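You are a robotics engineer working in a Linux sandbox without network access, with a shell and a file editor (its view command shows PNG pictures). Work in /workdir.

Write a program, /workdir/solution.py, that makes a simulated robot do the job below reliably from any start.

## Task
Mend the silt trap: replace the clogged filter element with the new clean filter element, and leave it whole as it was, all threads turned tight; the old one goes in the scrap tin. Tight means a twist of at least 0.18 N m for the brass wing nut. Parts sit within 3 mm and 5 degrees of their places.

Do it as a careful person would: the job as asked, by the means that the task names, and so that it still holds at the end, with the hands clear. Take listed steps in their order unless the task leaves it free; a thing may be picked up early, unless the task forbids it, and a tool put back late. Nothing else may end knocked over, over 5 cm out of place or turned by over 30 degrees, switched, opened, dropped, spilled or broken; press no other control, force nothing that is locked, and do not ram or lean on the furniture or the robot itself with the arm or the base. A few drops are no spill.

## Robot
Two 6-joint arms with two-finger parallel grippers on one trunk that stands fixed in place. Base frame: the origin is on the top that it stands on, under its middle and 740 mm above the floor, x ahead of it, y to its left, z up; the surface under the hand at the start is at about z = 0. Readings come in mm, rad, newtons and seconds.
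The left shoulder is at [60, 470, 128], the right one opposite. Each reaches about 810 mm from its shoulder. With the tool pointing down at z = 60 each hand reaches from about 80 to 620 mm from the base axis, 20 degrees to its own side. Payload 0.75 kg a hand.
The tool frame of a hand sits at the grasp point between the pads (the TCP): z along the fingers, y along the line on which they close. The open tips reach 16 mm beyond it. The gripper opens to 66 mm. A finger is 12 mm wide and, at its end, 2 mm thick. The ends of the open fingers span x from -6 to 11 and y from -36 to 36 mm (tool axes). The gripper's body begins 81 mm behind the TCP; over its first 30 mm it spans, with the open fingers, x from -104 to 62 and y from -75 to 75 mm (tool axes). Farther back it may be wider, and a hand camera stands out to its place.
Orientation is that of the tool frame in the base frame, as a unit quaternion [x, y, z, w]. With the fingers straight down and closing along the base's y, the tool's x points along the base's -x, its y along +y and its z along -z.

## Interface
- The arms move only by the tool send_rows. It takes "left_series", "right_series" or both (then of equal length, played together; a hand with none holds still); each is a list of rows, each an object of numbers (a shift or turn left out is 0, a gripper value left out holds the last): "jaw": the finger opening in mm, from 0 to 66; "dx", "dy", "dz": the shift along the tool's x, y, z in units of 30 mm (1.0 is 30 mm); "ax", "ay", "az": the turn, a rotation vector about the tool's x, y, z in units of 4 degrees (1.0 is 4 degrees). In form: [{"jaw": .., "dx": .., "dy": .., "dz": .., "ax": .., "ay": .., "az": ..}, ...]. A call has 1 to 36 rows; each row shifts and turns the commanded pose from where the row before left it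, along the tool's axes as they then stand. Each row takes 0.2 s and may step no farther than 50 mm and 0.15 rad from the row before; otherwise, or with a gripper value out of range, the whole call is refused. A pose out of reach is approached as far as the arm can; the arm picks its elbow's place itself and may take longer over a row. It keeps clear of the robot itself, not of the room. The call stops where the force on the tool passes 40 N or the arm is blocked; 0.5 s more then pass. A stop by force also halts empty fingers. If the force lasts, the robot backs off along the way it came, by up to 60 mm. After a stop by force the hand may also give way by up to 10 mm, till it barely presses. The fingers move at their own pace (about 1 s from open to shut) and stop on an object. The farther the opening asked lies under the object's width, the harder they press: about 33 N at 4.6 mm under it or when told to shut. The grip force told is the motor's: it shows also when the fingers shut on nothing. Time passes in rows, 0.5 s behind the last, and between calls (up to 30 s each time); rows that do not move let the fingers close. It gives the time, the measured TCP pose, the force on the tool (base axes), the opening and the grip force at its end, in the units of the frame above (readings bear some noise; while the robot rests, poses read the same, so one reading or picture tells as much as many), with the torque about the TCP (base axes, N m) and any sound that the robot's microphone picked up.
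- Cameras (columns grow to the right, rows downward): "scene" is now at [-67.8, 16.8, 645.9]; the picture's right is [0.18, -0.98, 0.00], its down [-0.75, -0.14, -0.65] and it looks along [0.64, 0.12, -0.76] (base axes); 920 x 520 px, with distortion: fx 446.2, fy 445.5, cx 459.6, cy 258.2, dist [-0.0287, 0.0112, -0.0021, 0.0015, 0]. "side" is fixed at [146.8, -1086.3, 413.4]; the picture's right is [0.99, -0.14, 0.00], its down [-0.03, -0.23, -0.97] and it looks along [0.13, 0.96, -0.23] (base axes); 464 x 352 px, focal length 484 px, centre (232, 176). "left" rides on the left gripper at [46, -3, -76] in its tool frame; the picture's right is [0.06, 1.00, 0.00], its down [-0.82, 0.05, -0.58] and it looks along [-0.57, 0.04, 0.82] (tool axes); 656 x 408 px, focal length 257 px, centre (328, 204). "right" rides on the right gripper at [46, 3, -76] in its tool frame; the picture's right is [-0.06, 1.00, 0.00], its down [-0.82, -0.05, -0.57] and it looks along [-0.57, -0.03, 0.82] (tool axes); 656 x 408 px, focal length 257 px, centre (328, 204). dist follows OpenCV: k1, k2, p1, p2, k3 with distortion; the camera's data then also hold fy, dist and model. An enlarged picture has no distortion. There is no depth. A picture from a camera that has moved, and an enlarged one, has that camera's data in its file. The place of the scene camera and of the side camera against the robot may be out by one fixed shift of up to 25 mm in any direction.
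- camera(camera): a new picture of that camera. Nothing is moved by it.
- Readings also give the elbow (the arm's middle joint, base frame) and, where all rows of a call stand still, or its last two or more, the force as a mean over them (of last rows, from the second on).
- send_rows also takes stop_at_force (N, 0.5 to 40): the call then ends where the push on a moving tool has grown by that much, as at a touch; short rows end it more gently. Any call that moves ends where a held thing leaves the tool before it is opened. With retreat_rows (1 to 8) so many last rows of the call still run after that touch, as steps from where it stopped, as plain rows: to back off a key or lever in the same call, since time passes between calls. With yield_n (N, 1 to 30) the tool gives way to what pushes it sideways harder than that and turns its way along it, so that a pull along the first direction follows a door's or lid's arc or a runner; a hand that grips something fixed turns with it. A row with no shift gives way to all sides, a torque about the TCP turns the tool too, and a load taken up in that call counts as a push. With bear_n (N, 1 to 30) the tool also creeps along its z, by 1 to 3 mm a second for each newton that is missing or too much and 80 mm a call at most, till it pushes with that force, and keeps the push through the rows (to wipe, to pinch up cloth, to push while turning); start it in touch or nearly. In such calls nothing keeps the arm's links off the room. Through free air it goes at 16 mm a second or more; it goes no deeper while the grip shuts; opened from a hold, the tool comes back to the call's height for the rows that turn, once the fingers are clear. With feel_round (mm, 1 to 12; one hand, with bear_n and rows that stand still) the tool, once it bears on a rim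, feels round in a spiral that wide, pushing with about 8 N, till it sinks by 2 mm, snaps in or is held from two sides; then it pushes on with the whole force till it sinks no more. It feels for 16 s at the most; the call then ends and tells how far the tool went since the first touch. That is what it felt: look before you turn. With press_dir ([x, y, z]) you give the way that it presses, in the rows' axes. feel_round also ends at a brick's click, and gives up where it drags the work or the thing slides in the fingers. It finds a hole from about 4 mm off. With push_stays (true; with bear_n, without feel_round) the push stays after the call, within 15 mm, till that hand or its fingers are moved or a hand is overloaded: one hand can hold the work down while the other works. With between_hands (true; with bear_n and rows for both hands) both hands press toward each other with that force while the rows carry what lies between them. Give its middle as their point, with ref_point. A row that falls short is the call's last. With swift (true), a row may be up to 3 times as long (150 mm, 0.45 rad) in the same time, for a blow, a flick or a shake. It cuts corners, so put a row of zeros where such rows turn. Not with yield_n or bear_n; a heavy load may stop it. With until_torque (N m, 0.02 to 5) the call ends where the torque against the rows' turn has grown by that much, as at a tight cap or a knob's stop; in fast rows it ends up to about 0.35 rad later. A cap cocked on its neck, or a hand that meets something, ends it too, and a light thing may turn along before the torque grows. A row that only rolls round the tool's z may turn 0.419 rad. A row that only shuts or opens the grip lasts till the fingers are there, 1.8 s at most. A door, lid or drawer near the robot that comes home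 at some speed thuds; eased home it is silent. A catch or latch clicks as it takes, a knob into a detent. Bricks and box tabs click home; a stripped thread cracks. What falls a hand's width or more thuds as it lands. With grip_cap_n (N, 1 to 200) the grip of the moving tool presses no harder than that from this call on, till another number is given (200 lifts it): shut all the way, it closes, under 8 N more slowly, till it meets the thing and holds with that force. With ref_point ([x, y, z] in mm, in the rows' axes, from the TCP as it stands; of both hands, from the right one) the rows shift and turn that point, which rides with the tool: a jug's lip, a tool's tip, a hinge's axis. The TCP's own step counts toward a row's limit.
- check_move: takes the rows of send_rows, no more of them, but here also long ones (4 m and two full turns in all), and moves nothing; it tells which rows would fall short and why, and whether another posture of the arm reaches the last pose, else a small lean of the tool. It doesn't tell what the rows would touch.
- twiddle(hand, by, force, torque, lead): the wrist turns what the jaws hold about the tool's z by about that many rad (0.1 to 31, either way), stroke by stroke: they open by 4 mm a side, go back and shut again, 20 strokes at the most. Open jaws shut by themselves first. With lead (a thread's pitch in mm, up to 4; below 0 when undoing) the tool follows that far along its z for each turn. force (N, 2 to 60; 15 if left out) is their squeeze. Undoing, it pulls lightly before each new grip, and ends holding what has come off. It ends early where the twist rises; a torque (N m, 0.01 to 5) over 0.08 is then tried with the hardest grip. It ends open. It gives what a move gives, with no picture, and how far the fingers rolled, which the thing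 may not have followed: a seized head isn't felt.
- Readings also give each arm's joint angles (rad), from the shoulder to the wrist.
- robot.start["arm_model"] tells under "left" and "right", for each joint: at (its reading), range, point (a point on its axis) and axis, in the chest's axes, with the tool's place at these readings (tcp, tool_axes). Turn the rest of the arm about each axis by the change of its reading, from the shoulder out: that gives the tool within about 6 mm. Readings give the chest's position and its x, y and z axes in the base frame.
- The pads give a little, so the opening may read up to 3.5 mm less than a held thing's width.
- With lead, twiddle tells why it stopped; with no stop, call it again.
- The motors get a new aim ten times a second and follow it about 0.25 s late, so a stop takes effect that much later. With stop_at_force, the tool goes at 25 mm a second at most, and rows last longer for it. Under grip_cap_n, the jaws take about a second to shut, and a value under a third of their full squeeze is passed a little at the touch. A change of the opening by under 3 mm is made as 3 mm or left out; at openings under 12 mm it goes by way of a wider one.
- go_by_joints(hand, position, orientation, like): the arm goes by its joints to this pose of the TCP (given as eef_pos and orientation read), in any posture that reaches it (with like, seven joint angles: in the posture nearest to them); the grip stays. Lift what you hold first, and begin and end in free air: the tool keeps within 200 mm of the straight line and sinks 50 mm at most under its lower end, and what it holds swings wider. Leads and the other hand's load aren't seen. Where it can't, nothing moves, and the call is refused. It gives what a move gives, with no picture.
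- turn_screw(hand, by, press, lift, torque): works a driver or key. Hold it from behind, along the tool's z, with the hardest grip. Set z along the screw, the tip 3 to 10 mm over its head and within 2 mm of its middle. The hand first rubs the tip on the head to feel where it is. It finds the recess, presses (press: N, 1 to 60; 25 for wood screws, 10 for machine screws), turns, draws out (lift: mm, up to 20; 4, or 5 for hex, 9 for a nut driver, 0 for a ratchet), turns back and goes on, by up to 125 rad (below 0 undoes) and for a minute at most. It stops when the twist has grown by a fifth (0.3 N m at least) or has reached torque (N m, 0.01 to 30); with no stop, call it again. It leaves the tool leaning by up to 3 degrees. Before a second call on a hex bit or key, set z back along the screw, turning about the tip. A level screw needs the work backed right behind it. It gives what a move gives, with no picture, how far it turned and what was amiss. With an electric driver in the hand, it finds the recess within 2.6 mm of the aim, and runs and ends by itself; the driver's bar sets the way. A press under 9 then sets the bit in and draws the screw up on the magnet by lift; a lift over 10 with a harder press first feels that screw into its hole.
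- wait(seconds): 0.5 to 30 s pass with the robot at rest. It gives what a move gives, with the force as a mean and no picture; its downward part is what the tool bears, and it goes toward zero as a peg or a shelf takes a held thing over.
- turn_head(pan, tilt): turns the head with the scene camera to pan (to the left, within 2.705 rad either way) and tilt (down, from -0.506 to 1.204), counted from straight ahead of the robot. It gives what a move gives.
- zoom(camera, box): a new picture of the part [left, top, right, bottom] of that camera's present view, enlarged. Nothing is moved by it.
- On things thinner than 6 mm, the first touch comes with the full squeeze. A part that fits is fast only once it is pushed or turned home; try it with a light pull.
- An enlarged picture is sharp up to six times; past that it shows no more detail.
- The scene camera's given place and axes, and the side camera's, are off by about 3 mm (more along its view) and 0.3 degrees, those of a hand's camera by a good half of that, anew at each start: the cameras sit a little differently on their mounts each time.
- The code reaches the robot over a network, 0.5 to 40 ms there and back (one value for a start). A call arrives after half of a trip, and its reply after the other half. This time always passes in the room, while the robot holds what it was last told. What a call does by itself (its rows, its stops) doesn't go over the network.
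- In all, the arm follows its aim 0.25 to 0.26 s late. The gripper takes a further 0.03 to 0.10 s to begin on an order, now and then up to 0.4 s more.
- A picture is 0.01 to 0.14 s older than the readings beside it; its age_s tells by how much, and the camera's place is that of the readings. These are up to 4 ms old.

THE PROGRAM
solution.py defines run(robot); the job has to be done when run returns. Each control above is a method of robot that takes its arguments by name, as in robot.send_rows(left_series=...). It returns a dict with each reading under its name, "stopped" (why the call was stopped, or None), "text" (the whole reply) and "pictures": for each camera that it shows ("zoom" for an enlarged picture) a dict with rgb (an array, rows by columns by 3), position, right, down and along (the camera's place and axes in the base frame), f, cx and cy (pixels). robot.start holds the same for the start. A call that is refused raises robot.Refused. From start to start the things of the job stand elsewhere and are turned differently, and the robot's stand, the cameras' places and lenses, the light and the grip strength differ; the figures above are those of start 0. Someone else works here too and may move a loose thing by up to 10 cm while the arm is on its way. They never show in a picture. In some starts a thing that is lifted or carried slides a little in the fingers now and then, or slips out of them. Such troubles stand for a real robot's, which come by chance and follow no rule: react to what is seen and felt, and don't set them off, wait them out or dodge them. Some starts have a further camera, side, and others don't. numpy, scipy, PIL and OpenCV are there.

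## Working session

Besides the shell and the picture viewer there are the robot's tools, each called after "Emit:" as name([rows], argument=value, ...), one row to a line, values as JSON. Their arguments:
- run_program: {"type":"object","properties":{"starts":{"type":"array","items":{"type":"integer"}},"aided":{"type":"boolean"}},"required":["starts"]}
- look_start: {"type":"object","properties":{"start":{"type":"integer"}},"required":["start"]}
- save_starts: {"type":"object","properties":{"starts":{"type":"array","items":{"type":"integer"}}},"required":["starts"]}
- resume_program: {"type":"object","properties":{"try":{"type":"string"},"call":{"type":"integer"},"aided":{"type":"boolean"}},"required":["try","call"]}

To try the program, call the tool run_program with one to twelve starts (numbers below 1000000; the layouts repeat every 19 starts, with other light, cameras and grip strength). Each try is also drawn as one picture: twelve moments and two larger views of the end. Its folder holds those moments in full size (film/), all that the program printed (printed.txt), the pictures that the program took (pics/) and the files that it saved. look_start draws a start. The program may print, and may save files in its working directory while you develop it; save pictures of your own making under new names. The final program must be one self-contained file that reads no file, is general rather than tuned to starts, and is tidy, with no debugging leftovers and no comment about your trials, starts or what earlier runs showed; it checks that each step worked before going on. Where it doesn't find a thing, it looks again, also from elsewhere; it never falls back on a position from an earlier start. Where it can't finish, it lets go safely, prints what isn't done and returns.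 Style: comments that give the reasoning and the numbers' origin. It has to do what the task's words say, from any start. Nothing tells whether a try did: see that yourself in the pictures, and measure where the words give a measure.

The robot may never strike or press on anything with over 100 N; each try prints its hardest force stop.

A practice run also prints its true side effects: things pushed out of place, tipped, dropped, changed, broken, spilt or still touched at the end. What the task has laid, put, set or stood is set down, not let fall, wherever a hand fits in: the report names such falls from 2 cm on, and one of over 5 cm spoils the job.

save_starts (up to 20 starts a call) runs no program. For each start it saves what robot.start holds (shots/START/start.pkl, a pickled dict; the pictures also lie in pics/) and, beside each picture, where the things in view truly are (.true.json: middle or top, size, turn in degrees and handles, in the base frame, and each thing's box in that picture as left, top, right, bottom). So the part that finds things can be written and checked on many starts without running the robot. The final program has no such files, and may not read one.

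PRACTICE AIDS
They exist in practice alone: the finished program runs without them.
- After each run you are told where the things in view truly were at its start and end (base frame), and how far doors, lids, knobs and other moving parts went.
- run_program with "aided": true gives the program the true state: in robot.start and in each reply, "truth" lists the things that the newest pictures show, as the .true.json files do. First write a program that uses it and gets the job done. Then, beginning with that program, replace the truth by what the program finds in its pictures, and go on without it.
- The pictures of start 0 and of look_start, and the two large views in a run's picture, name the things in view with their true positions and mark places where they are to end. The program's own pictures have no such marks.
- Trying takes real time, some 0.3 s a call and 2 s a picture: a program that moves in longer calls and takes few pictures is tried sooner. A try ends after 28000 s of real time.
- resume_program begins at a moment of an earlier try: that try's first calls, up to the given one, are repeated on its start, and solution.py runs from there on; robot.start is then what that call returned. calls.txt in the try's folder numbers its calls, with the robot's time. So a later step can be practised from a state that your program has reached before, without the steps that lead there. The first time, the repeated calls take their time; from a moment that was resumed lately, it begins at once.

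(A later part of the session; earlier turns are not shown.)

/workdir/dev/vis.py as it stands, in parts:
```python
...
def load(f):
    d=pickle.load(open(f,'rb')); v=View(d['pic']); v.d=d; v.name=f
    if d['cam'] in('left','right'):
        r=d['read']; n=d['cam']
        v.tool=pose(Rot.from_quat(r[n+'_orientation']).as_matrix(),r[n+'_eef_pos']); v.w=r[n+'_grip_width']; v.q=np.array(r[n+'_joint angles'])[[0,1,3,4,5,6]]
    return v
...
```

View /workdir/runs/019_start0/film.png

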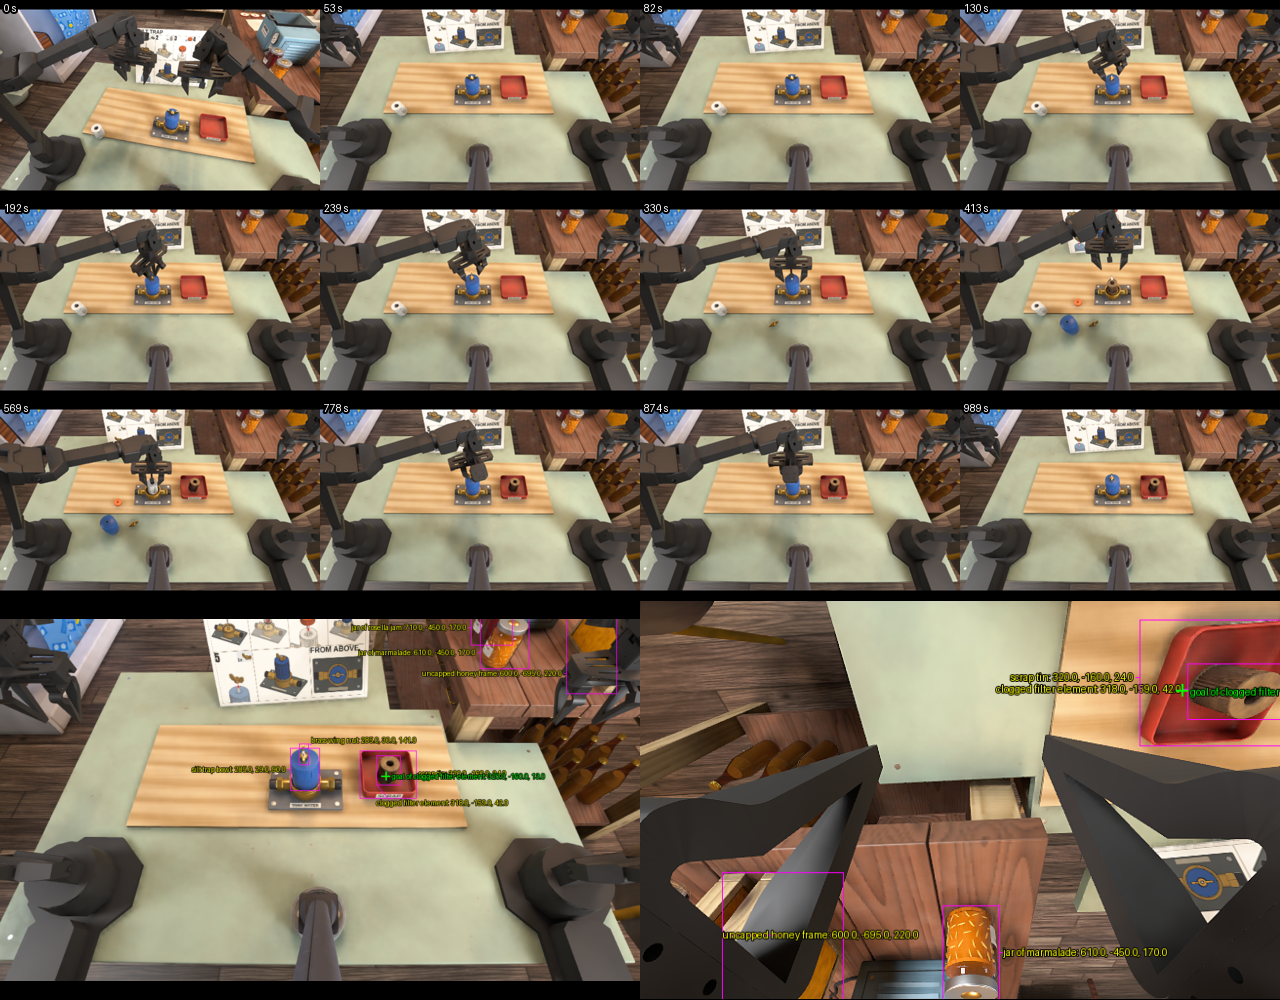

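```bash
cd /workdir; sed -n '50,400p' runs/019_start0/printed.txt | grep -v "roll -" | sed 's/ trims / t/; s/ tyaw / y/; s/ttilt /t/; s/ \+/ /g' | cut -c1-190 | head -215
```

```text
 fit 015 [33 t=87] scene scrap tin f1666 0.63 mid [ 318.6 -159.8 24.2] up [0.0, 0.001, 1.0] yaw -0.2 moved [2.6 8.2 0.2] 1.3s | err [-1.4 0.2 0.2] y-90.0 t0
[33 t=87] find clean element
 fit 016 [36 t=90] scene clean element f2151 0.80 mid [198. 343.8 37.9] up [0.0, -0.001, 1.0] yaw 1.8 moved [-6. -8.2 -0.1] 1.4s | err [ 1. 0.8 -0.1] y-175.0 t0
Done: find the trap, the tin and the clean element.
Done: bring the clean element within reach.
[36 t=90] take_off wing nut
[36 t=90] undo_nut
[37 t=92] cross left [285. 30. 189.]/-0 2
 go l [285. 30. 251.] t0 miss [ 0.7 0. -1.2] [ 0.2 0.3 -0. ] F [-4.0, 7.9, -6.0] w 58.1
 go l [285. 30. 189.] t0 miss [ 1.1 0.1 -0.3] [-0.3 -0.1 0. ] F [-1.2, 2.0, -2.2] w 58.1
 fit 017 [42 t=102] left wing nut f1001 0.89 mid [285.4 30.5 139.7] up [0.001, 0.0, 1.0] yaw 0.2 moved [ 0.8 0.2 -1.3] 5.2s | err [ 0.4 0.5 -1.3] y-90.0 t0
 go l [285. 30. 154.] t3 miss [-0.2 -0.2 -0.3] [-0.1 -0. -0. ] F [-2.9, 5.3, -3.3] w 58.1
 fit 018 [44 t=109] left wing nut f923 0.87 mid [285.4 30.4 139.4] up [0.001, 0.0, 1.0] yaw 0.3 moved [ 0.1 -0.1 -0.2] 0.5s | err [ 0.4 0.4 -1.6] y-90.0 t0
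 fit 019 [50 t=117] left wing nut f712 0.92 mid [285.4 30.9 139.6] up [0.001, 0.001, 1.0] yaw -89.0 moved [-0. 0.5 0.1] 1.1s | err [ 0.4 0.9 -1.4] y1.0 t0
 fit 020 [58 t=130] left wing nut f714 0.92 mid [285.2 31. 140.3] up [0.001, 0.001, 1.0] yaw -90.7 moved [-0.3 0.1 0.7] 1.0s | err [ 0.2 1. -1.7] y179.0 t0
 fit 021 [65 t=142] left wing nut f705 0.90 mid [285.4 31.1 140.7] up [0.001, 0.001, 1.0] yaw -89.6 moved [0.2 0. 0.4] 1.0s | err [ 0.4 1.1 -1.3] y0.0 t0
 fit 022 [73 t=155] left wing nut f714 0.89 mid [285.5 31.3 141.5] up [0.001, 0.001, 1.0] yaw -88.9 moved [0.1 0.2 0.8] 1.0s | err [ 0.5 1.3 -1.5] y-179.0 t0
 fit 023 [81 t=168] left wing nut f704 0.91 mid [285.4 31. 142. ] up [0.001, 0.001, 1.0] yaw -89.8 moved [-0.2 -0.3 0.5] 1.1s | err [ 0.4 1. -1. ] y0.0 t0
 fit 024 [88 t=181] left wing nut f706 0.92 mid [285.4 30.8 142.3] up [0.001, 0.001, 1.0] yaw -87.8 moved [-0. -0.1 0.3] 1.1s | err [ 0.4 0.8 -1.7] y-178.0 t0
 fit 025 [96 t=194] left wing nut f699 0.92 mid [285.5 31.1 142.9] up [0.001, 0.001, 1.0] yaw -85.4 moved [0.2 0.3 0.6] 1.0s | err [ 0.5 1.1 -1.1] y4.0 t0
 fit 026 [104 t=207] left wing nut f703 0.91 mid [285.5 30.9 143.5] up [0.001, 0.001, 1.0] yaw -87.4 moved [-0.1 -0.1 0.5] 1.0s | err [ 0.5 0.9 -1.5] y-178.0 t0
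 fit 027 [110 t=218] left wing nut f700 0.92 mid [285.5 30.9 143.9] up [0.001, 0.001, 1.0] yaw -87.9 moved [-0. 0. 0.4] 1.0s | err [ 0.5 0.9 -1.1] y2.0 t0
 fit 028 [116 t=228] left wing nut f700 0.92 mid [285.6 31. 144.3] up [0.001, 0.001, 1.0] yaw -87.6 moved [0.1 0. 0.5] 1.0s | err [ 0.6 1. -1.7] y-178.0 t0
 fit 029 [122 t=239] left wing nut f695 0.92 mid [285.2 31. 144.7] up [0.001, 0.001, 1.0] yaw -86.0 moved [-0.4 0. 0.4] 1.0s | err [ 0.2 1. -1.3] y4.0 t0
 fit 030 [130 t=252] left wing nut f697 0.92 mid [285.5 31. 145.3] up [0.001, 0.001, 1.0] yaw -89.2 moved [ 0.2 -0. 0.6] 1.0s | err [ 0.5 1. -1.7] y-180.0 t0
 fit 031 [137 t=264] left wing nut f691 0.94 mid [285.5 30.6 145.5] up [0.001, 0.001, 1.0] yaw -85.7 moved [ 0. -0.4 0.2] 1.1s | err [ 0.5 0.6 -1.5] y4.0 t0
 fit 032 [145 t=276] left wing nut f679 0.86 mid [284.3 29.8 145.8] up [0.001, -0.001, 1.0] yaw -1.2 moved [-1.2 -0.7 0.2] 1.0s | err [-0.7 -0.2 -1.2] y88.0 t0
 go l [284. 29. 194.] t0 miss [-1. 0.8 -0.7] [ 0.1 0. -0. ] F [-2.9, 6.2, -4.7] w 58.3
[146 t=280] pick left wing nut [ 3. 0. 20.]/-0
[147 t=280] cross left [287. 30. 210.]/-1 1
 go l [284. 31. 210.] t0 miss [-1.3 0.6 -1.5] [ 0.2 0.1 -0.1] F [-3.1, 9.3, -6.1] w 65.9
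 go l [287. 30. 210.] t0 miss [-1.7 -0.5 -0.3] [ 0. -0.1 -0.1] F [5.9, -11.7, 6.4] w 65.9
 fit 033 [151 t=286] left wing nut f670 0.88 mid [284.8 30.1 145.7] up [0.0, 0.0, 1.0] yaw -1.4 moved [ 0.5 0.3 -0.1] 2.9s | err [-0.2 0.1 -1.3] y88.0 t0
 go l [288. 30. 155.] t3 miss [ 0.4 -0.3 -0.1] [-0.1 -0. 0.1] F [2.7, -4.4, 1.4] w 65.9
 go l [288. 30. 169.] t1 miss [ 0.1 -0. 0.5] [-0. -0.1 -0. ] F [6.0, -10.5, 4.6] w 42.7
 go l [288. 30. 183.] t1 miss [ 0.2 -0.3 -1.8] [0.1 0.1 0. ] F [1.6, -4.4, 0.1] w 42.7
[156 t=299] set_down left [140. 110. 0.]/30
[156 t=299] cross left [143. 112. 50.]/30 1
 go l [288. 30. 211.] t0 miss [-0.9 0.9 2.3] [-0.3 -0. -0. ] F [-6.9, 11.9, -8.8] w 42.7
 go l [143. 112. 211.] t0 miss [ 0.4 -2.9 -0.2] [ 0. -0. -0.2] F [0.7, -3.0, -0.4] w 42.7
 go l [143. 112. 50.] t0 miss [ 1. -2.8 0.6] [ 0. -0. 0.2] F [1.5, -3.0, -0.9] w 42.7
 fit 034 [161 t=307] left wing nut f809 0.89 mid [140.2 108.5 40. ] up [0.013, 0.009, 1.0] yaw 31.0 moved [0.5 0.3 0. ] 0.7s | err [ 0.2 1.5 -1. ] y121.0 t0
 go l [142. 111. 30.] t1 miss [ 0.3 -2.5 1.3] [-0.2 -0.1 0.1] F [0.6, -0.3, -1.7] w 42.7
 go l [142. 111. 18.] t2 miss [-0.3 0.1 1. ] [-0. 0.1 0.1] F [-0.9, 4.0, -2.2] w 42.7
[164 t=313] let_go left
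 go l [142. 111. 74.] t0 miss [-1.5 0.3 -1.9] [ 0.2 0.1 -0.1] F [-0.6, -0.6, -3.8] w 65.6
 fit 035 [167 t=317] left wing nut f1176 0.91 mid [139.9 110.1 8.5] up [0.002, 0.001, 1.0] yaw 30.8 moved [ 0.2 -0. -0.5] 1.2s | err [-0.1 1.1 -1.5] y120.0 t0
Done: take off the wing nut.
[167 t=317] take_off bowl
[167 t=317] pick left bowl [ 3. -0. 78.]/-0
[168 t=319] cross left [287. 30. 182.]/-0 1
 go l [140. 111. 212.] t0 miss [ 0.4 0.8 -0.3] [-0. -0.1 0.2] F [0.8, -1.1, -0.7] w 65.6
 go l [287. 30. 212.] t0 miss [-0.8 0.8 -0.5] [ 0.2 0. -0.1] F [-5.8, 8.8, -5.9] w 65.6
 go l [287. 30. 182.] t0 miss [ 1.6 1.1 -2.2] [0.2 0. 0.1] F [3.7, -5.6, 0.1] w 65.6
 fit 036 [173 t=327] left bowl f441 0.83 mid [284.9 30.3 89.5] up [-0.003, -0.001, 1.0] yaw 0.2 moved [ 0.4 -0. -0.5] 0.3s | err [-0.1 0.3 -0.5] y-90.0 t0
 go l [288. 30. 126.] t3 miss [ 0. 0.4 -0. ] [0.2 0. 0.1] F [0.1, 2.6, -1.9] w 65.6
 go l [288. 30. 141.] t1 miss [-0. -0. 2.] [0.1 0.2 0.1] F [-1.0, 2.0, -1.6] w 57.2
 go l [288. 30. 241.] t1 miss [ 0.1 -0.3 -4.6] [ 0.4 0.4 -0.3] F [8.5, -17.0, 7.9] w 57.2
[182 t=343] set_down left [120. 200. 0.]/0
[182 t=343] cross left [123. 200. 108.]/0 1
 go l [288. 30. 260.] t0 miss [-1.1 1.4 4.7] [-0.5 -0.1 -0. ] F [-5.9, 9.1, -7.5] w 57.2
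 go l [123. 200. 267.] t0 miss [-0.6 -1.7 0.3] [ 0.1 0.1 -0.1] F [0.6, -2.0, 0.3] w 57.2
 go l [123. 200. 108.] t0 miss [-0.5 -1.9 1.9] [-0.2 -0.1 -0.1] F [-0.3, -0.1, -1.9] w 57.2
 fit 037 [187 t=353] left bowl f404 0.89 mid [120.1 198.6 72. ] up [-0.008, 0.002, 1.0] yaw 0.0 moved [ 0.2 -0.2 -0. ] 0.3s | err [ 0.1 0.6 -1. ] y-90.0 t0
 go l [123. 200. 88.] t1 miss [-0.4 -1.8 0.5] [-0.1 0. 0. ] F [-1.8, 0.0, 0.2] w 57.2
 go l [123. 200. 76.] t2 miss [-0. -1.6 1.3] [-0.4 -0.1 0.3] F [-0.3, -1.6, 2.5] w 57.2
[192 t=360] let_go left
 go l [123. 199. 133.] t0 miss [ 0.1 0.5 -2.1] [ 0.3 -0. -0.2] F [0.1, -1.9, -0.3] w 65.9
 fit 038 [195 t=364] left bowl f546 0.91 mid [120.1 198.2 40.3] up [-0.004, 0.002, 1.0] yaw 1.0 moved [0. 0. 0.] 0.2s | err [ 0.1 0.2 -0.7] y-90.0 t0
Done: take off the bowl.
[195 t=364] take_off pressure disc
[195 t=364] pick left pressure disc [ 3. -0. 19.]/-0
[196 t=365] cross left [287. 30. 181.]/-0 1
 go l [123. 199. 211.] t0 miss [-0. 1.8 -1.3] [ 0.3 -0. -0.1] F [1.1, -3.2, -0.3] w 65.9
 go l [287. 30. 211.] t0 miss [0.7 2.5 2.5] [ 0.1 -0.1 -0.1] F [-7.7, 12.9, -7.9] w 65.9
 go l [287. 30. 181.] t0 miss [1. 1.7 0.3] [-0.1 -0.2 -0.1] F [0.3, -0.5, 0.9] w 65.9
 fit 039 [201 t=373] left pressure disc f520 0.64 mid [284.8 30.2 113.5] up [0.0, 0.0, 1.0] yaw 0.2 moved [ 0.3 -0.1 0.3] 0.2s | err [-0.2 0.2 -0.5] y-90.0 t0
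 go l [288. 30. 126.] t3 miss [ 0.1 -0.1 -0.8] [-0. -0.1 0.1] F [5.0, -8.7, 2.7] w 65.9
 go l [288. 30. 140.] t1 miss [-0.1 0.2 -0.4] [-0. -0. 0.] F [-0.9, 0.3, -2.9] w 35.1
 go l [288. 30. 182.] t1 miss [ 0.2 -0.1 -1.1] [-0. -0. 0.3] F [-2.5, 6.5, -5.7] w 35.1
[209 t=387] set_down left [240. 190. 9.]/0
[209 t=387] cross left [243. 190. 58.]/0 1
 go l [288. 30. 210.] t0 miss [-0.9 0.6 3.7] [-0.3 -0. -0.1] F [-6.3, 13.2, -8.6] w 35.1
 go l [243. 190. 210.] t0 miss [ 0.2 -1.8 1. ] [-0.2 -0.1 0. ] F [0.3, -0.7, 0.2] w 35.1
 go l [243. 190. 58.] t0 miss [ 2.3 -1.4 2.6] [-0.1 0. -0. ] F [2.0, -4.0, 1.4] w 35.1
 fit 040 [214 t=396] left pressure disc f596 0.85 mid [241.5 189.3 45.7] up [0.004, 0.001, 1.0] yaw 0.2 moved [ 0.5 0. -0.8] 0.3s | err [-0.5 1.3 -0.3] y-90.0 t0
 go l [242. 190. 38.] t1 miss [-1.2 -0.8 -1. ] [0.1 0. 0. ] F [-0.4, 0.5, -2.8] w 35.1
 go l [242. 190. 26.] t2 miss [-0.3 -0.8 1.7] [-0.2 -0.3 0.3] F [-3.2, 3.9, 1.2] w 35.1
[219 t=403] let_go left
 go l [242. 189. 83.] t0 miss [-0.2 1.5 -1.9] [ 0.3 0.1 -0. ] F [3.4, -4.2, 0.4] w 65.9
 fit 041 [222 t=407] left pressure disc f778 0.79 mid [240. 188.9 15.3] up [-0.004, 0.004, 1.0] yaw 0.5 moved [ 0.3 -0.2 0.3] 0.1s | err [-1. 0.9 -0.7] y-90.0 t0
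Done: take off the pressure disc.
[222 t=407] scrap clogged element
[222 t=407] pick left clogged element [ 3. -0. 54.]/-0
[223 t=408] cross left [287. 30. 158.]/-0 1
 go l [242. 191. 203.] t0 miss [ 0.4 1.7 -1.1] [ 0. 0. -0.] F [1.1, 0.7, -2.6] w 65.9
 go l [287. 30. 203.] t0 miss [ 2.9 2.2 -0.5] [0. 0.1 0.1] F [-3.7, 9.1, -6.2] w 65.9
 go l [287. 30. 158.] t0 miss [ 1.7 0.5 -0.7] [-0. -0.2 0. ] F [2.3, -4.6, 1.8] w 65.9
 fit 042 [228 t=416] left clogged element f457 0.86 mid [285.1 30.4 77. ] up [-0.002, -0.001, 1.0] yaw 0.2 moved [ 0.6 0.1 -1. ] 0.2s | err [ 0.1 0.4 -1. ] y-90.0 t0
 go l [288. 30. 102.] t3 miss [-0.3 -0.4 -0.2] [-0.4 -0. 0.1] F [5.0, -10.0, 2.9] w 65.9
 go l [288. 30. 115.] t1 miss [-0.4 0.9 -0.2] [ 0.2 0.1 -0. ] F [-1.2, 2.9, -2.4] w 42.1
 go l [288. 30. 216.] t1 miss [-0.3 0.5 1.9] [-0.3 -0.1 -0. ] F [-1.0, 1.3, -1.3] w 42.1
[235 t=430] set_down left [140. 10. 0.]/-90
[235 t=430] cross left [140. 7. 83.]/-90 1
 go l [288. 31. 233.] t0 miss [ 0.1 0.8 -1.7] [ 0.2 -0. 0. ] F [0.7, 1.7, -1.8] w 42.1
 go l [140. 7. 233.] t0 miss [ 0.7 -1.9 -1.2] [ 0.1 -0. 0.4] F [-1.7, 9.9, -9.3] w 42.1
 go l [140. 7. 83.] t0 miss [ 1.2 -3.1 -0.4] [-0. -0.1 0.1] F [3.0, -10.8, 1.9] w 42.1
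 fit 043 [240 t=440] left clogged element f457 0.79 mid [140.9 7.1 58.6] up [0.001, 0.018, 1.0] yaw -89.7 moved [ 0.3 -0.3 -0.3] 0.3s | err [-1.1 0.1 -1.4] y-180.0 t0
 go l [140. 7. 64.] t1 miss [ 0.2 -0.4 1.2] [ 0.1 0. -0.1] F [-1.7, 7.0, -3.4] w 42.1
 go l [140. 7. 52.] t2 miss [ 0.2 -1.2 1. ] [-0.1 0. 0.1] F [-0.3, -2.7, -1.3] w 42.1
[245 t=447] let_go left
 go l [141. 5. 108.] t0 miss [-0.5 0.3 0.3] [ 0.1 0. -0.1] F [0.1, 0.2, -1.3] w 65.9
 fit 044 [248 t=451] left clogged element f642 0.86 mid [139.9 8.8 27.4] up [0.0, 0.004, 1.0] yaw -89.7 moved [-0.3 0. -0.5] 0.1s | err [-1.1 -0.2 -1.6] y-180.0 t0
[248 t=451] pick right clogged element [-3. 0. 54.]/180
[249 t=452] cross left [290. 446. 250.]/-0
 go l [140. 6. 250.] t0 miss [-1. 2. 1.] [-0.2 0.2 -0.2] F [-1.6, 5.6, -4.5] w 65.9
 go l [290. 446. 250.] t0 miss [-2.9 1.7 0.8] [ 0.1 0.1 -0. ] F [0.9, 1.0, -0.8] w 65.9
[251 t=460] cross right [140. 11. 107.]/90 1
 go r [140. 11. 250.] t0 miss [ 1.9 -0. 2.7] [ 0.1 0.1 -0.2] F [-2.7, -14.9, -10.2] w 65.9
 go r [140. 11. 107.] t0 miss [ 1.5 1.9 -0.2] [ 0.1 -0.2 0.1] F [1.2, 1.4, -0.6] w 65.9
 fit 045 [255 t=470] right clogged element f468 0.90 mid [140.4 6.4 28.5] up [-0.0, -0.002, 1.0] yaw -89.7 moved [ 0.5 -2.4 1.1] 0.2s | err [-0.6 -2.6 -0.5] y-180.0 t0
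 go r [140. 9. 108.] t1 miss [ 0.5 0. -0. ] [-0. 0.1 -0. ] F [-0.2, 2.2, -1.2] w 65.9
 fit 046 [258 t=473] right clogged element f718 0.84 mid [140.5 6.2 28.3] up [-0.0, -0.001, 1.0] yaw -89.7 moved [ 0.1 -0.2 -0.2] 0.1s | err [-0.5 -2.8 -0.7] y-180.0 t0
 go r [140. 9. 53.] t3 miss [0.1 0.1 0.1] [0.2 0.1 0.2] F [1.0, 5.8, 0.8] w 65.9
 go r [141. 9. 67.] t1 miss [-0.1 -0.3 -0.8] [-0.1 0. 0. ] F [0.7, 3.3, -1.5] w 42.1
 go r [141. 9. 83.] t1 miss [-0. -0.1 -0.2] [-0.1 0. 0. ] F [2.0, 6.6, 0.2] w 42.1
[264 t=484] cross right [ 281. -160. 167.]/-0 0
 go r [141. 9. 167.] t0 miss [-1.4 -0.3 2.5] [ 0.4 0.2 -0.2] F [-0.7, -0.3, -1.3] w 42.1
 go r [ 281. -160. 167.] t0 miss [ 0.7 1. -1.5] [ 0. -0. 0.1] F [4.5, 5.9, 1.9] w 42.1
 fit 047 [267 t=490] right scrap tin f421 0.73 mid [ 319.1 -161.8 26.1] up [0.0, 0.001, 1.0] yaw 0.1 moved [ 0.4 -1.9 1.9] 0.3s | err [-0.9 -1.8 2.1] y-90.0 t0
[267 t=490] set_down right [ 319. -162. 13.]/-180
[267 t=490] cross right [ 322. -162. 97.]/0 1
 go r [ 322. -162. 166.] t0 miss [-0.5 -1.7 0.3] [ 0. 0. -0.1] F [-4.9, -6.4, -4.9] w 42.1
 go r [ 322. -162. 97.] t0 miss [-0.1 0.2 1.8] [0. 0. 0.3] F [-1.6, -2.0, -2.4] w 42.1
 fit 048 [271 t=495] right clogged element f476 0.78 mid [ 319.5 -161.7 73.1] up [-0.007, -0.002, 1.0] yaw -179.3 moved [ 0.3 -0.2 0.3] 0.3s | err [ 1.5 -1.7 0.1] y90.0 t0
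 go r [ 322. -162. 76.] t1 miss [-0. -0.2 -0.2] [ 0.1 0.1 -0.3] F [-3.1, -4.6, -2.6] w 42.1
 go r [ 322. -162. 64.] t2 miss [ 0.2 -0.1 1.9] [0.1 0.1 0.1] F [-0.8, -1.9, 0.0] w 42.1
[276 t=502] let_go right
 go r [ 322. -162. 121.] t0 miss [-0.1 -0.6 -1.9] [-0.3 0.2 0.1] F [1.3, 0.9, -1.9] w 65.9
 fit 049 [279 t=506] right clogged element f647 0.92 mid [ 319.5 -161. 41.7] up [-0.0, -0.001, 1.0] yaw -179.5 moved [ 0.3 0.8 -0.2] 0.1s | err [ 1.5 -2. -0.3] y90.0 t0
Done: put the clogged element in the tin.
[279 t=506] put_on clean element
[279 t=506] pick left clean element [ 3. -0. 54.]/-2
[280 t=506] cross right [ 290. -446. 250.]/-0
 go r [ 322. -163. 250.] t0 miss [0.5 0.5 0.2] [ 0. 0. -0.] F [-4.2, -4.9, -6.1] w 65.9
 go r [ 290. -446. 250.] t0 miss [ 0.4 1.4 -0. ] [-0.1 -0.1 0.1] F [6.3, 1.2, 4.8] w 65.9
[282 t=513] cross left [201. 344. 117.]/-0 1
 go l [201. 344. 252.] t0 miss [-1.8 0.8 0.1] [0.2 0.2 0.2] F [-2.3, 1.0, -3.6] w 65.9
 go l [201. 344. 117.] t0 miss [-0.2 0.1 1. ] [-0. -0. 0.2] F [1.0, 0.9, 1.1] w 65.9
 fit 050 [285 t=518] left clean element f458 0.84 mid [196.4 343.4 37.2] up [-0.002, 0.001, 1.0] yaw 1.7 moved [-1.7 -0.4 -0.7] 0.2s | err [-0.6 0.4 -0.8] y-175.0 t0
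 go l [199. 343. 62.] t3 miss [-0.6 -0.6 0.5] [-0.1 0.3 0.1] F [1.3, -1.3, 1.5] w 65.9
 go l [199. 343. 76.] t1 miss [-0.7 -0.2 0.3] [ 0.3 -0.1 0. ] F [2.6, -0.8, 0.1] w 41.9
 go l [199. 343. 92.] t1 miss [ 0.1 0. -0.6] [ 0. -0. 0.] F [1.1, 0.4, -2.0] w 41.9
[294 t=533] cross left [287. 30. 217.]/-0 0
 go l [199. 343. 247.] t0 miss [-1.5 -0.4 -0.6] [0. 0. 0.] F [-3.8, 0.8, -7.2] w 41.9
 go l [287. 30. 247.] t0 miss [-1. 0.3 1.2] [-0.1 -0. -0.3] F [-8.4, 13.9, -10.3] w 41.9
 go l [287. 30. 217.] t0 miss [-0.2 -1. -4.2] [ 0. 0.1 -0.1] F [4.6, -9.5, 2.8] w 41.9
 go l [287. 30. 212.] t3 miss [ 0.1 0.2 -0.4] [-0. -0.2 -0.1] F [3.8, -9.2, 3.3] w 41.9
 fit 051 [302 t=547] left clean element f378 0.78 mid [284.4 30.6 186.4] up [-0.009, 0.002, 1.0] yaw 1.6 moved [-0.2 0.1 -0.1] 0.3s | err [ 0.4 0.6 -1.6] y-175.0 t0
 fit 052 [302 t=547] left trap f378 0.99 mid [285.2 30.1 74.7] up [-0.0, -0.0, 1.0] yaw 0.3 moved [ 0.6 -0.2 -0.8] 0.0s | err [ 0.2 0.1 -5.3] y-90.0 t0
 go l [288. 30. 192.] t2 miss [0.3 0.2 0.6] [0. 0.2 0.1] F [-1.8, 1.1, -3.3] w 41.9
 go l [288. 30. 122.] t3 miss [-0.2 0.2 1.1] [ 0. 0.2 -0.1] F [-4.9, 8.6, -4.7] w 41.9
 fit 053 [312 t=562] left clean element f379 0.80 mid [284.9 30.6 98.5] up [0.002, 0.0, 1.0] yaw 1.8 moved [-0.1 0. 0.1] 0.2s | err [-0.1 0.6 -1.5] y-175.0 t0
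 fit 054 [312 t=562] left trap f379 0.97 mid [285. 30.5 75.1] up [-0.001, -0.001, 1.0] yaw 0.3 moved [ 0.4 0.2 -0.4] 0.0s | err [-0. 0.5 -4.9] y-90.0 t0
 go l [288. 31. 104.] t2 miss [-0. -0.1 -0.8] [-0. 0.3 0. ] F [-1.3, 1.7, -1.7] w 41.9
 go l [288. 31. 101.] t2 miss [-0.1 -0.4 1.5] [-0.2 -0.3 0. ] F [2.6, -4.9, 2.6] w 41.9
[317 t=569] let_go left
 go l [288. 30. 157.] t0 miss [-1.1 0.9 -1.8] [ 0.3 0.3 -0. ] F [-5.0, 9.1, -6.2] w 65.9
 fit 055 [320 t=573] left clean element f638 0.91 mid [285.4 29.8 77.1] up [-0.006, 0.002, 1.0] yaw 2.0 moved [ 0.4 -0.2 -0. ] 0.1s | err [ 0.4 0.8 -0.9] y-175.0 t0
Done: fit the clean element.
[320 t=573] put_on pressure disc
[320 t=573] pick left pressure disc [ 3. -0. 19.]/-1
[321 t=574] cross left [243. 189. 83.]/-0 1
 go l [287. 31. 201.] t0 miss [-0.9 1.8 0.9] [-0.2 0.1 -0. ] F [-2.9, 5.2, -2.8] w 65.9
 go l [243. 189. 201.] t0 miss [-0.7 -1.6 0.2] [ 0. -0.1 0.4] F [1.7, -2.4, 0.4] w 65.9
 go l [243. 189. 83.] t0 miss [ 0.4 -2. 0.4] [0. 0.1 0.3] F [0.5, -0.8, -0.9] w 65.9
 fit 056 [326 t=582] left pressure disc f522 0.82 mid [240.1 189.1 15. ] up [0.0, 0.0, 1.0] yaw 0.5 moved [ 0. 0.2 -0.2] 0.2s | err [-0.9 1.1 -1. ] y-90.0 t0
 go l [243. 189. 27.] t3 miss [-0.1 0. -0.8] [ 0.2 0. -0.1] F [4.3, -3.4, -0.4] w 65.9
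 go l [242. 189. 41.] t1 miss [-1. 0. -1.3] [0.2 0.1 0.1] F [-0.1, -1.2, -1.4] w 35.1
 go l [242. 189. 57.] t1 miss [-0.5 -0. -0.2] [ 0.1 0. -0.1] F [2.6, -4.8, 0.2] w 35.1
[333 t=594] cross left [287. 30. 181.]/-0 0
 go l [242. 189. 211.] t0 miss [-0.8 1.3 1.9] [-0.2 -0.2 0.2] F [-3.7, 4.4, -7.3] w 35.1
 go l [287. 30. 211.] t0 miss [1. 4.3 2.1] [-0.2 -0.1 0.2] F [-0.5, 2.2, 0.2] w 35.1
 go l [287. 30. 181.] t0 miss [-0.3 0.8 0.1] [ 0.1 0. -0.1] F [1.8, -3.1, 1.8] w 35.1
 go l [287. 30. 176.] t3 miss [-0. 0.5 0.4] [ 0.1 -0. -0.1] F [-5.1, 10.1, -6.8] w 35.1
 fit 057 [338 t=603] left pressure disc f417 0.82 mid [284.1 30.7 164.5] up [0.005, 0.0, 1.0] yaw 0.4 moved [-0.4 -0. -0.1] 0.2s | err [ 0.1 0.7 -1.5] y-90.0 t0
 fit 058 [338 t=603] left trap f417 0.98 mid [285.1 30.2 74.8] up [-0.001, -0.0, 1.0] yaw 0.3 moved [ 0.5 -0.1 -0.7] 0.0s | err [ 0.1 0.2 -5.2] y-90.0 t0
 go l [288. 30. 156.] t2 miss [-0.4 -0.3 -0.1] [-0.1 0.1 -0.2] F [-0.4, 1.9, -2.0] w 35.1
 go l [288. 30. 122.] t2 miss [ 0.4 -0.2 1.8] [-0.1 -0.1 0. ] F [4.1, -6.1, 3.9] w 35.1
[346 t=616] let_go left
 go l [288. 30. 179.] t0 miss [-0. 0.4 -2.8] [0.1 0. 0. ] F [-2.3, 3.5, -2.9] w 65.9
 fit 059 [349 t=619] left pressure disc f767 0.71 mid [285.7 30. 112.5] up [-0.003, 0.002, 1.0] yaw 0.6 moved [0.2 0. 0.2] 0.1s | err [-0.3 0. -1.5] y-90.0 t0
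Done: fit the pressure disc.
[349 t=619] put_on bowl
[349 t=619] pick left bowl [ 3. -0. 78.]/-1
[350 t=620] cross left [123. 198. 132.]/-0 1
 go l [288. 30. 206.] t0 miss [-0.7 0.9 0.6] [-0.2 -0.1 0. ] F [3.4, -6.4, 3.6] w 65.9
 go l [123. 198. 206.] t0 miss [-0.8 -2.8 -0.8] [ 0.3 0.3 -0. ] F [0.6, -3.6, 1.1] w 65.9
 go l [123. 198. 132.] t0 miss [-0.6 -2.3 -0.1] [-0.1 -0.1 -0.2] F [0.7, -1.0, 0.2] w 65.9
 fit 060 [355 t=628] left bowl f438 0.84 mid [120.1 197.9 40.1] up [-0.004, -0.0, 1.0] yaw 0.6 moved [ 0. -0.2 -0.2] 0.3s | err [ 0.1 -0.1 -0.9] y-90.0 t0
 go l [123. 198. 77.] t3 miss [-0.4 -0.2 -0.4] [0.2 0. 0. ] F [-0.1, 3.5, -1.8] w 65.9
 go l [122. 198. 90.] t1 miss [-0.2 0.3 -1. ] [ 0.3 -0.1 -0. ] F [1.5, -4.8, -0.8] w 57.2
 go l [122. 198. 106.] t1 miss [ 0.5 -0.3 -0. ] [-0.1 -0.3 -0.1] F [2.1, -3.9, -1.4] w 57.2
[363 t=641] cross left [286. 30. 240.]/-0 0
 go l [122. 197. 270.] t0 miss [-0.9 1.1 0.4] [ 0.1 -0.1 0.1] F [-0.7, 3.1, -3.5] w 57.2
 go l [286. 30. 263.] t0 miss [ 0.6 3.7 -0.2] [0. 0.1 0. ] F [0.1, -0.7, -0.7] w 57.2
 go l [286. 30. 240.] t0 miss [ 0.5 4. -0.3] [ 0.1 -0.1 0.1] F [-5.4, 12.1, -9.9] w 57.2
 go l [286. 30. 235.] t3 miss [-1. 2. -0.6] [0.2 0.6 0.1] F [-7.1, 11.5, -9.4] w 57.2
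 fit 061 [371 t=655] left bowl f366 0.86 mid [282.4 32.1 198.6] up [0.008, -0.006, 1.0] yaw 0.5 moved [-0.6 -0.2 0.1] 0.3s | err [ 0.4 0.1 -0.4] y-90.0 t1
 fit 062 [371 t=655] left trap f366 0.95 mid [285. 29.8 74.9] up [-0.001, 0.0, 1.0] yaw 0.3 moved [ 0.5 -0.5 -0.6] 0.0s | err [ 0. -0.2 -5.1] y-90.0 t0
 go l [288. 30. 235.] t3 miss [-0.3 -0. 0.2] [-0. 0.2 0. ] F [5.7, -11.3, 6.6] w 57.2
 fit 063 [374 t=658] left bowl f368 0.85 mid [284.4 29.9 198.7] up [0.004, 0.0, 1.0] yaw 0.5 moved [ 0. -0. -0.] 0.3s | err [ 0.4 -0.1 -1.3] y-90.0 t1
 fit 064 [374 t=658] left trap f368 0.97 mid [285.2 30. 74.8] up [-0.0, -0.0, 1.0] yaw 0.3 moved [ 0.6 -0.3 -0.7] 0.0s | err [ 0.2 -0. -5.2] y-90.0 t0
 go l [288. 30. 215.] t2 miss [0.1 0.9 1.7] [-0.1 -0. 0. ] F [-7.0, 13.0, -9.2] w 57.2
 go l [288. 30. 203.] t3 miss [ 0.3 0.2 -0.6] [-0. 0.1 0. ] F [-0.3, 0.4, -2.2] w 57.2
```

```bash
cd /workdir; awk '/put_on wing nut/,0' runs/019_start0/printed.txt | sed 's/ trims / t/; s/ tyaw / y/; s/ttilt /t/; s/ \+/ /g' | cut -c1-190 | head -70; python3 - <<'E'
import pickle
d=pickle.load(open('/workdir/runs/019_start0/fit088.pkl','rb'))
for t in d['truth']: print(t)
E
ls runs/019_start0 | grep -v fit; tail -5 runs/019_start0/printed.txt; du -sh runs/019_start0
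```

```text
[400 t=694] put_on wing nut
[400 t=694] pick left wing nut [ 3. 0. 20.]/-0
[401 t=695] cross left [142. 111. 73.]/31 1
 go l [287. 31. 211.] t0 miss [-0.6 1.3 3.4] [-0.3 -0.2 0. ] F [4.1, -8.4, 5.2] w 65.9
 go l [142. 111. 211.] t0 miss [-1.9 -2.1 0.9] [-0. 0.1 -0.1] F [1.3, -5.6, 2.5] w 65.9
 go l [142. 111. 73.] t0 miss [ 0.9 -2.9 1.1] [-0. -0.1 -0.1] F [0.6, -0.6, -0.1] w 65.9
 fit 070 [406 t=703] left wing nut f772 0.90 mid [139.9 109.9 8.1] up [0.001, 0.001, 1.0] yaw 30.9 moved [-0. -0.2 -0.3] 4.4s | err [-0.1 0.9 -1.9] y120.0 t0
 go l [142. 111. 18.] t3 miss [-0.3 0.3 0.6] [ 0.4 -0.2 -0. ] F [-0.7, 2.8, -0.8] w 65.9
 go l [141. 111. 33.] t1 miss [-0.8 0. -1.3] [0.4 0. 0. ] F [1.2, -4.5, -1.0] w 42.7
 go l [141. 111. 49.] t1 miss [-1.1 -0.2 -0. ] [-0. -0. 0.1] F [0.5, -2.1, -0.7] w 42.7
[413 t=719] cross left [286. 30. 183.]/-0 0
 go l [140. 111. 213.] t0 miss [-0.6 0.9 1.2] [-0.1 -0.1 0.1] F [0.2, 0.0, -2.9] w 42.7
 go l [286. 30. 213.] t0 miss [-0.7 2.5 2.4] [-0.2 -0.2 -0.1] F [-6.5, 13.6, -7.6] w 42.7
 go l [286. 30. 183.] t0 miss [-0.7 2.4 0.4] [-0.1 0. -0.1] F [-4.0, 7.4, -6.6] w 42.7
 go l [286. 30. 178.] t3 miss [ 0.6 0.4 -1.2] [ 0. 0.3 -0. ] F [-3.5, 3.6, -4.7] w 42.7
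 fit 071 [421 t=732] left wing nut f456 0.90 mid [284.6 31.1 167.1] up [0.014, -0.0, 1.0] yaw -0.2 moved [-0.5 0. 0.4] 0.3s | err [ 0.6 0.1 -1.9] y90.0 t0
 fit 072 [421 t=732] left trap f456 0.97 mid [285.3 30.5 74.5] up [-0.001, -0.0, 1.0] yaw 0.3 moved [ 0.7 0.2 -1. ] 0.0s | err [ 0.3 0.5 -5.5] y-90.0 t0
 go l [287. 30. 158.] t2 miss [ 0. -0.3 0.9] [-0.2 -0.1 0.1] F [3.8, -5.3, 2.5] w 42.7
 go l [287. 30. 154.] t2 miss [ 0.1 -0.1 1.3] [-0.3 -0.2 0.1] F [-5.8, 13.3, -10.7] w 42.7
[430 t=744] let_go left
 go l [286. 30. 210.] t0 miss [-0.7 0.8 -1.9] [ 0.4 0. -0.1] F [0.1, 1.1, -4.3] w 65.6
 fit 073 [433 t=748] left wing nut f1100 0.91 mid [285.3 30.4 145.6] up [-0.004, 0.005, 1.0] yaw -0.3 moved [-0.1 0.1 0.3] 1.0s | err [ 0.3 0.4 -1.4] y90.0 t0
Done: fit the wing nut.
[433 t=748] tighten wing nut
[434 t=750] cross left [285. 30. 189.]/-0 2
 go l [285. 30. 209.] t0 miss [-0.6 0.1 -1.2] [ 0.2 -0.1 -0. ] F [-3.5, 5.9, -4.6] w 57.8
 go l [285. 30. 189.] t0 miss [ 0.1 -0.9 -3.4] [ 0.2 -0. -0.1] F [6.9, -14.6, 5.8] w 57.8
 fit 074 [438 t=754] left wing nut f968 0.90 mid [285.1 30.7 145.8] up [0.001, 0.0, 1.0] yaw -0.1 moved [-0.1 0.3 0.2] 5.2s | err [ 0.1 0.7 -1.2] y90.0 t0
 go l [285. 31. 154.] t3 miss [ 0.2 -0.4 0.9] [-0.4 0. -0.1] F [4.2, -10.7, 5.0] w 57.8
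 fit 075 [443 t=765] left wing nut f879 0.89 mid [285.1 30.8 145.6] up [0.001, 0.0, 1.0] yaw -0.2 moved [-0. 0. -0.2] 0.5s | err [ 0.1 0.8 -1.4] y90.0 t0
 roll -0.30 -> 2.37 Tz 0.03 F [6.8, -12.4, 4.2] w 27.0
 roll -4.36 -> -1.99 Tz 0.08 F [-4.7, 5.9, -4.7] w 27.3
 fit 076 [451 t=780] left wing nut f629 0.92 mid [283.7 30.6 145.3] up [-0.001, -0.0, 1.0] yaw -37.7 moved [-1.4 -0.1 -0.3] 1.1s | err [-1.3 0.6 -1.7] y-128.0 t0
 roll -0.30 -> 1.71 Tz 0.04 F [3.9, -8.3, 3.6] w 27.5
 roll -3.71 -> -1.99 Tz 0.05 F [-0.3, 0.7, -1.2] w 27.0
 fit 077 [459 t=796] left wing nut f634 0.91 mid [283.9 30.6 144.6] up [-0.001, -0.0, 1.0] yaw -37.5 moved [ 0.2 0. -0.7] 1.0s | err [-1.1 0.6 -1.4] y52.0 t0
 roll -0.30 -> 1.72 Tz 0.01 F [-4.9, 8.7, -4.9] w 27.5
 roll -3.72 -> -2.00 Tz 0.02 F [2.1, -6.6, 4.8] w 27.3
 fit 078 [466 t=810] left wing nut f639 0.89 mid [283.7 30.7 144.1] up [-0.001, -0.0, 1.0] yaw -37.0 moved [-0.2 0. -0.5] 0.9s | err [-1.3 0.7 -1.9] y-127.0 t0
 roll -0.30 -> 1.73 Tz 0.04 F [-0.5, 1.9, -1.8] w 27.3
 roll -3.72 -> -1.99 Tz 0.04 F [0.4, -3.1, 3.4] w 27.0
 fit 079 [475 t=826] left wing nut f636 0.89 mid [283.5 30.8 143.7] up [-0.001, -0.0, 1.0] yaw -36.3 moved [-0.2 0.1 -0.4] 0.8s | err [-1.5 0.8 -1.3] y53.0 t0
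 roll -0.30 -> 1.74 Tz 0.04 F [2.2, -3.2, 0.9] w 27.3
 roll -3.74 -> -1.99 Tz 0.07 F [2.9, -5.1, 3.7] w 27.0
 fit 080 [484 t=843] left wing nut f637 0.90 mid [283.9 30.8 143.3] up [-0.001, -0.0, 1.0] yaw -35.7 moved [ 0.4 -0. -0.4] 0.9s | err [-1.1 0.8 -1.7] y-126.0 t0
 roll -0.30 -> 1.75 Tz 0.03 F [0.9, -3.9, 1.7] w 27.0
 roll -3.75 -> -1.99 Tz 0.04 F [-1.9, 2.2, -0.7] w 27.3
 fit 081 [493 t=859] left wing nut f638 0.90 mid [283.7 30.6 142.9] up [-0.001, 0.0, 1.0] yaw -38.5 moved [-0.2 -0.1 -0.5] 0.8s | err [-1.3 0.6 -1.1] y51.0 t0
 roll -0.30 -> 1.71 Tz 0.03 F [-2.6, 4.0, -3.0] w 27.3
 roll -3.70 -> -1.99 Tz 0.05 F [4.2, -9.2, 5.5] w 27.0
 fit 082 [502 t=876] left wing nut f636 0.92 mid [283.7 30.6 142.2] up [-0.001, -0.0, 1.0] yaw -35.9 moved [-0. -0.1 -0.7] 0.7s | err [-1.3 0.6 -1.8] y-126.0 t0
 roll -0.30 -> 1.75 Tz 0.03 F [5.9, -11.3, 5.0] w 27.3
 roll -3.75 -> -1.99 Tz 0.06 F [0.4, -1.7, 1.3] w 27.3
 fit 083 [511 t=892] left wing nut f645 0.92 mid [283.7 30.8 141.7] up [-0.001, -0.0, 1.0] yaw -35.5 moved [ 0.1 0.2 -0.5] 0.8s | err [-1.3 0.8 -1.3] y54.0 t0
 roll -0.30 -> 1.76 Tz -0.01 F [3.1, -5.1, 1.9] w 27.0
 roll -3.75 -> -1.99 Tz 0.04 F [3.6, -8.3, 4.3] w 27.3
 fit 084 [520 t=908] left wing nut f649 0.90 mid [283.7 30.9 141.2] up [-0.001, -0.0, 1.0] yaw -35.0 moved [-0.1 0.1 -0.5] 0.9s | err [-1.3 0.9 -1.8] y-125.0 t0
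 roll -0.30 -> 1.76 Tz 0.01 F [-0.5, 1.7, -1.3] w 27.3
 roll -3.76 -> -1.99 Tz 0.08 F [-1.8, 2.8, -0.5] w 26.7
 fit 085 [529 t=925] left wing nut f651 0.91 mid [283.8 30.7 140.7] up [-0.001, -0.0, 1.0] yaw -36.4 moved [ 0.1 -0.2 -0.5] 1.0s | err [-1.2 0.7 -1.3] y53.0 t0
 roll -0.30 -> 1.75 Tz 0.03 F [-4.4, 9.3, -5.0] w 27.3
 roll -3.74 -> -1.99 Tz 0.03 F [4.7, -9.1, 5.2] w 27.3
 fit 086 [536 t=939] left wing nut f650 0.91 mid [283.8 30.7 140.2] up [-0.001, -0.0, 1.0] yaw -35.1 moved [-0. -0. -0.5] 1.0s | err [-1.2 0.7 -1.8] y-125.0 t0
 roll -0.30 -> 1.77 Tz 0.02 F [0.9, -3.5, 1.7] w 26.7
 roll -3.76 -> -1.99 Tz 0.04 F [4.7, -10.4, 4.9] w 26.7
 fit 087 [545 t=956] left wing nut f651 0.89 mid [283.8 30.8 139.9] up [-0.001, 0.0, 1.0] yaw -38.6 moved [ 0. 0.1 -0.4] 0.9s | err [-1.2 0.8 -1.1] y51.0 t0
 roll -0.30 -> 1.70 Tz 0.04 F [1.0, -2.4, 0.4] w 27.0
 [550 t=967] STOP/TEXT stopped in row 11 (left hand): the torque grew by the amount asked; the commanded pose is now the measured one ['stopped in row 11 (left hand): the torque grew by the 
 roll -3.70 -> 0.48 Tz 0.00 F [2.0, -6.0, 3.2] w 27.0
 roll -0.04 -> 0.45 Tz 0.12 F [-3.4, 4.4, -5.1] w 27.5
{'name': 'clean filter element', 'centre': [285.0, 30.0, 78.0], 'size': [43.0, 43.0, 58.0], 'yaw': -175.0, 'tilt': 0, 'foot_top_z': [49.0, 107.0]}
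{'name': 'silt trap bowl', 'centre': [285.0, 29.0, 90.0], 'size': [58.0, 58.0, 82.0], 'yaw': -90.0, 'tilt': 0, 'foot_top_z': [49.0, 131.0]}
{'name': 'brass wing nut', 'centre': [285.0, 30.0, 141.0], 'size': [44.0, 17.0, 20.0], 'yaw': 3.0, 'tilt': 0, 'foot_top_z': [131.0, 151.0]}
{'name': 'scrap tin', 'top': [320.0, -160.0, 13.0], 'size': [114.0, 114.0], 'yaw': -90.0}
{'name': 'silt trap head', 'centre': [285.0, 30.0, 80.0], 'size': [170.0, 110.0, 142.0], 'yaw': -90.0, 'tilt': 0, 'foot_top_z': [9.0, 151.0]}
{'name': 'silt trap board', 'centre': [340.0, 50.0, 5.0], 'size': [760.0, 300.0, 9.0], 'yaw': -90.0, 'tilt': 0, 'foot_top_z': [0.0, 9.0]}
{'name': 'scrap tin', 'centre': [320.0, -160.0, 24.0], 'size': [120.0, 120.0, 30.0], 'yaw': -90.0, 'tilt': 0, 'foot_top_z': [9.0, 39.0]}
{'name': 'jar of marmalade', 'centre': [610.0, -450.0, 170.0], 'size': [72.0, 72.0, 100.0], 'yaw': 170.0, 'tilt': 0, 'foot_top_z': [120.0, 220.0]}
{'name': 'silt trap leaflet', 'centre': [680.0, 80.0, 133.0], 'size': [420.0, 193.0, 265.0], 'yaw': -85.0, 'tilt': 0, 'foot_top_z': [0.0, 265.0]}
{'name': 'uncapped honey frame', 'centre': [600.0, -695.0, 220.0], 'size': [220.0, 30.0, 200.0], 'yaw': 0.0, 'tilt': 0, 'foot_top_z': [120.0, 320.0]}
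{'name': 'jar of rosella jam', 'centre': [710.0, -450.0, 170.0], 'size': [72.0, 72.0, 100.0], 'yaw': 170.0, 'tilt': 0, 'foot_top_z': [120.0, 220.0]}
calls.txt
film
film.png
pics
printed.txt
solution.py
[561 t=981] cross left [290. 446. 250.]/-0
      go l [284.  29. 250.] trims 0 miss [-1.8 -1.   2.3] [-0.1 -0.   0.4] F [-8.7, 15.9, -11.4] w 57.8
      go l [290. 446. 250.] trims 0 miss [-3.8 -1.   2. ] [ 0.2 -0.   0.4] F [0.4, -0.9, 2.5] w 57.8
Done: take the hands away.
END t=989 calls 563 fits 88
47M	runs/019_start0
```

```bash
df -h /workdir | tail -1
```

```text
/dev/vda        252G  2.1G   80G   3% /
```

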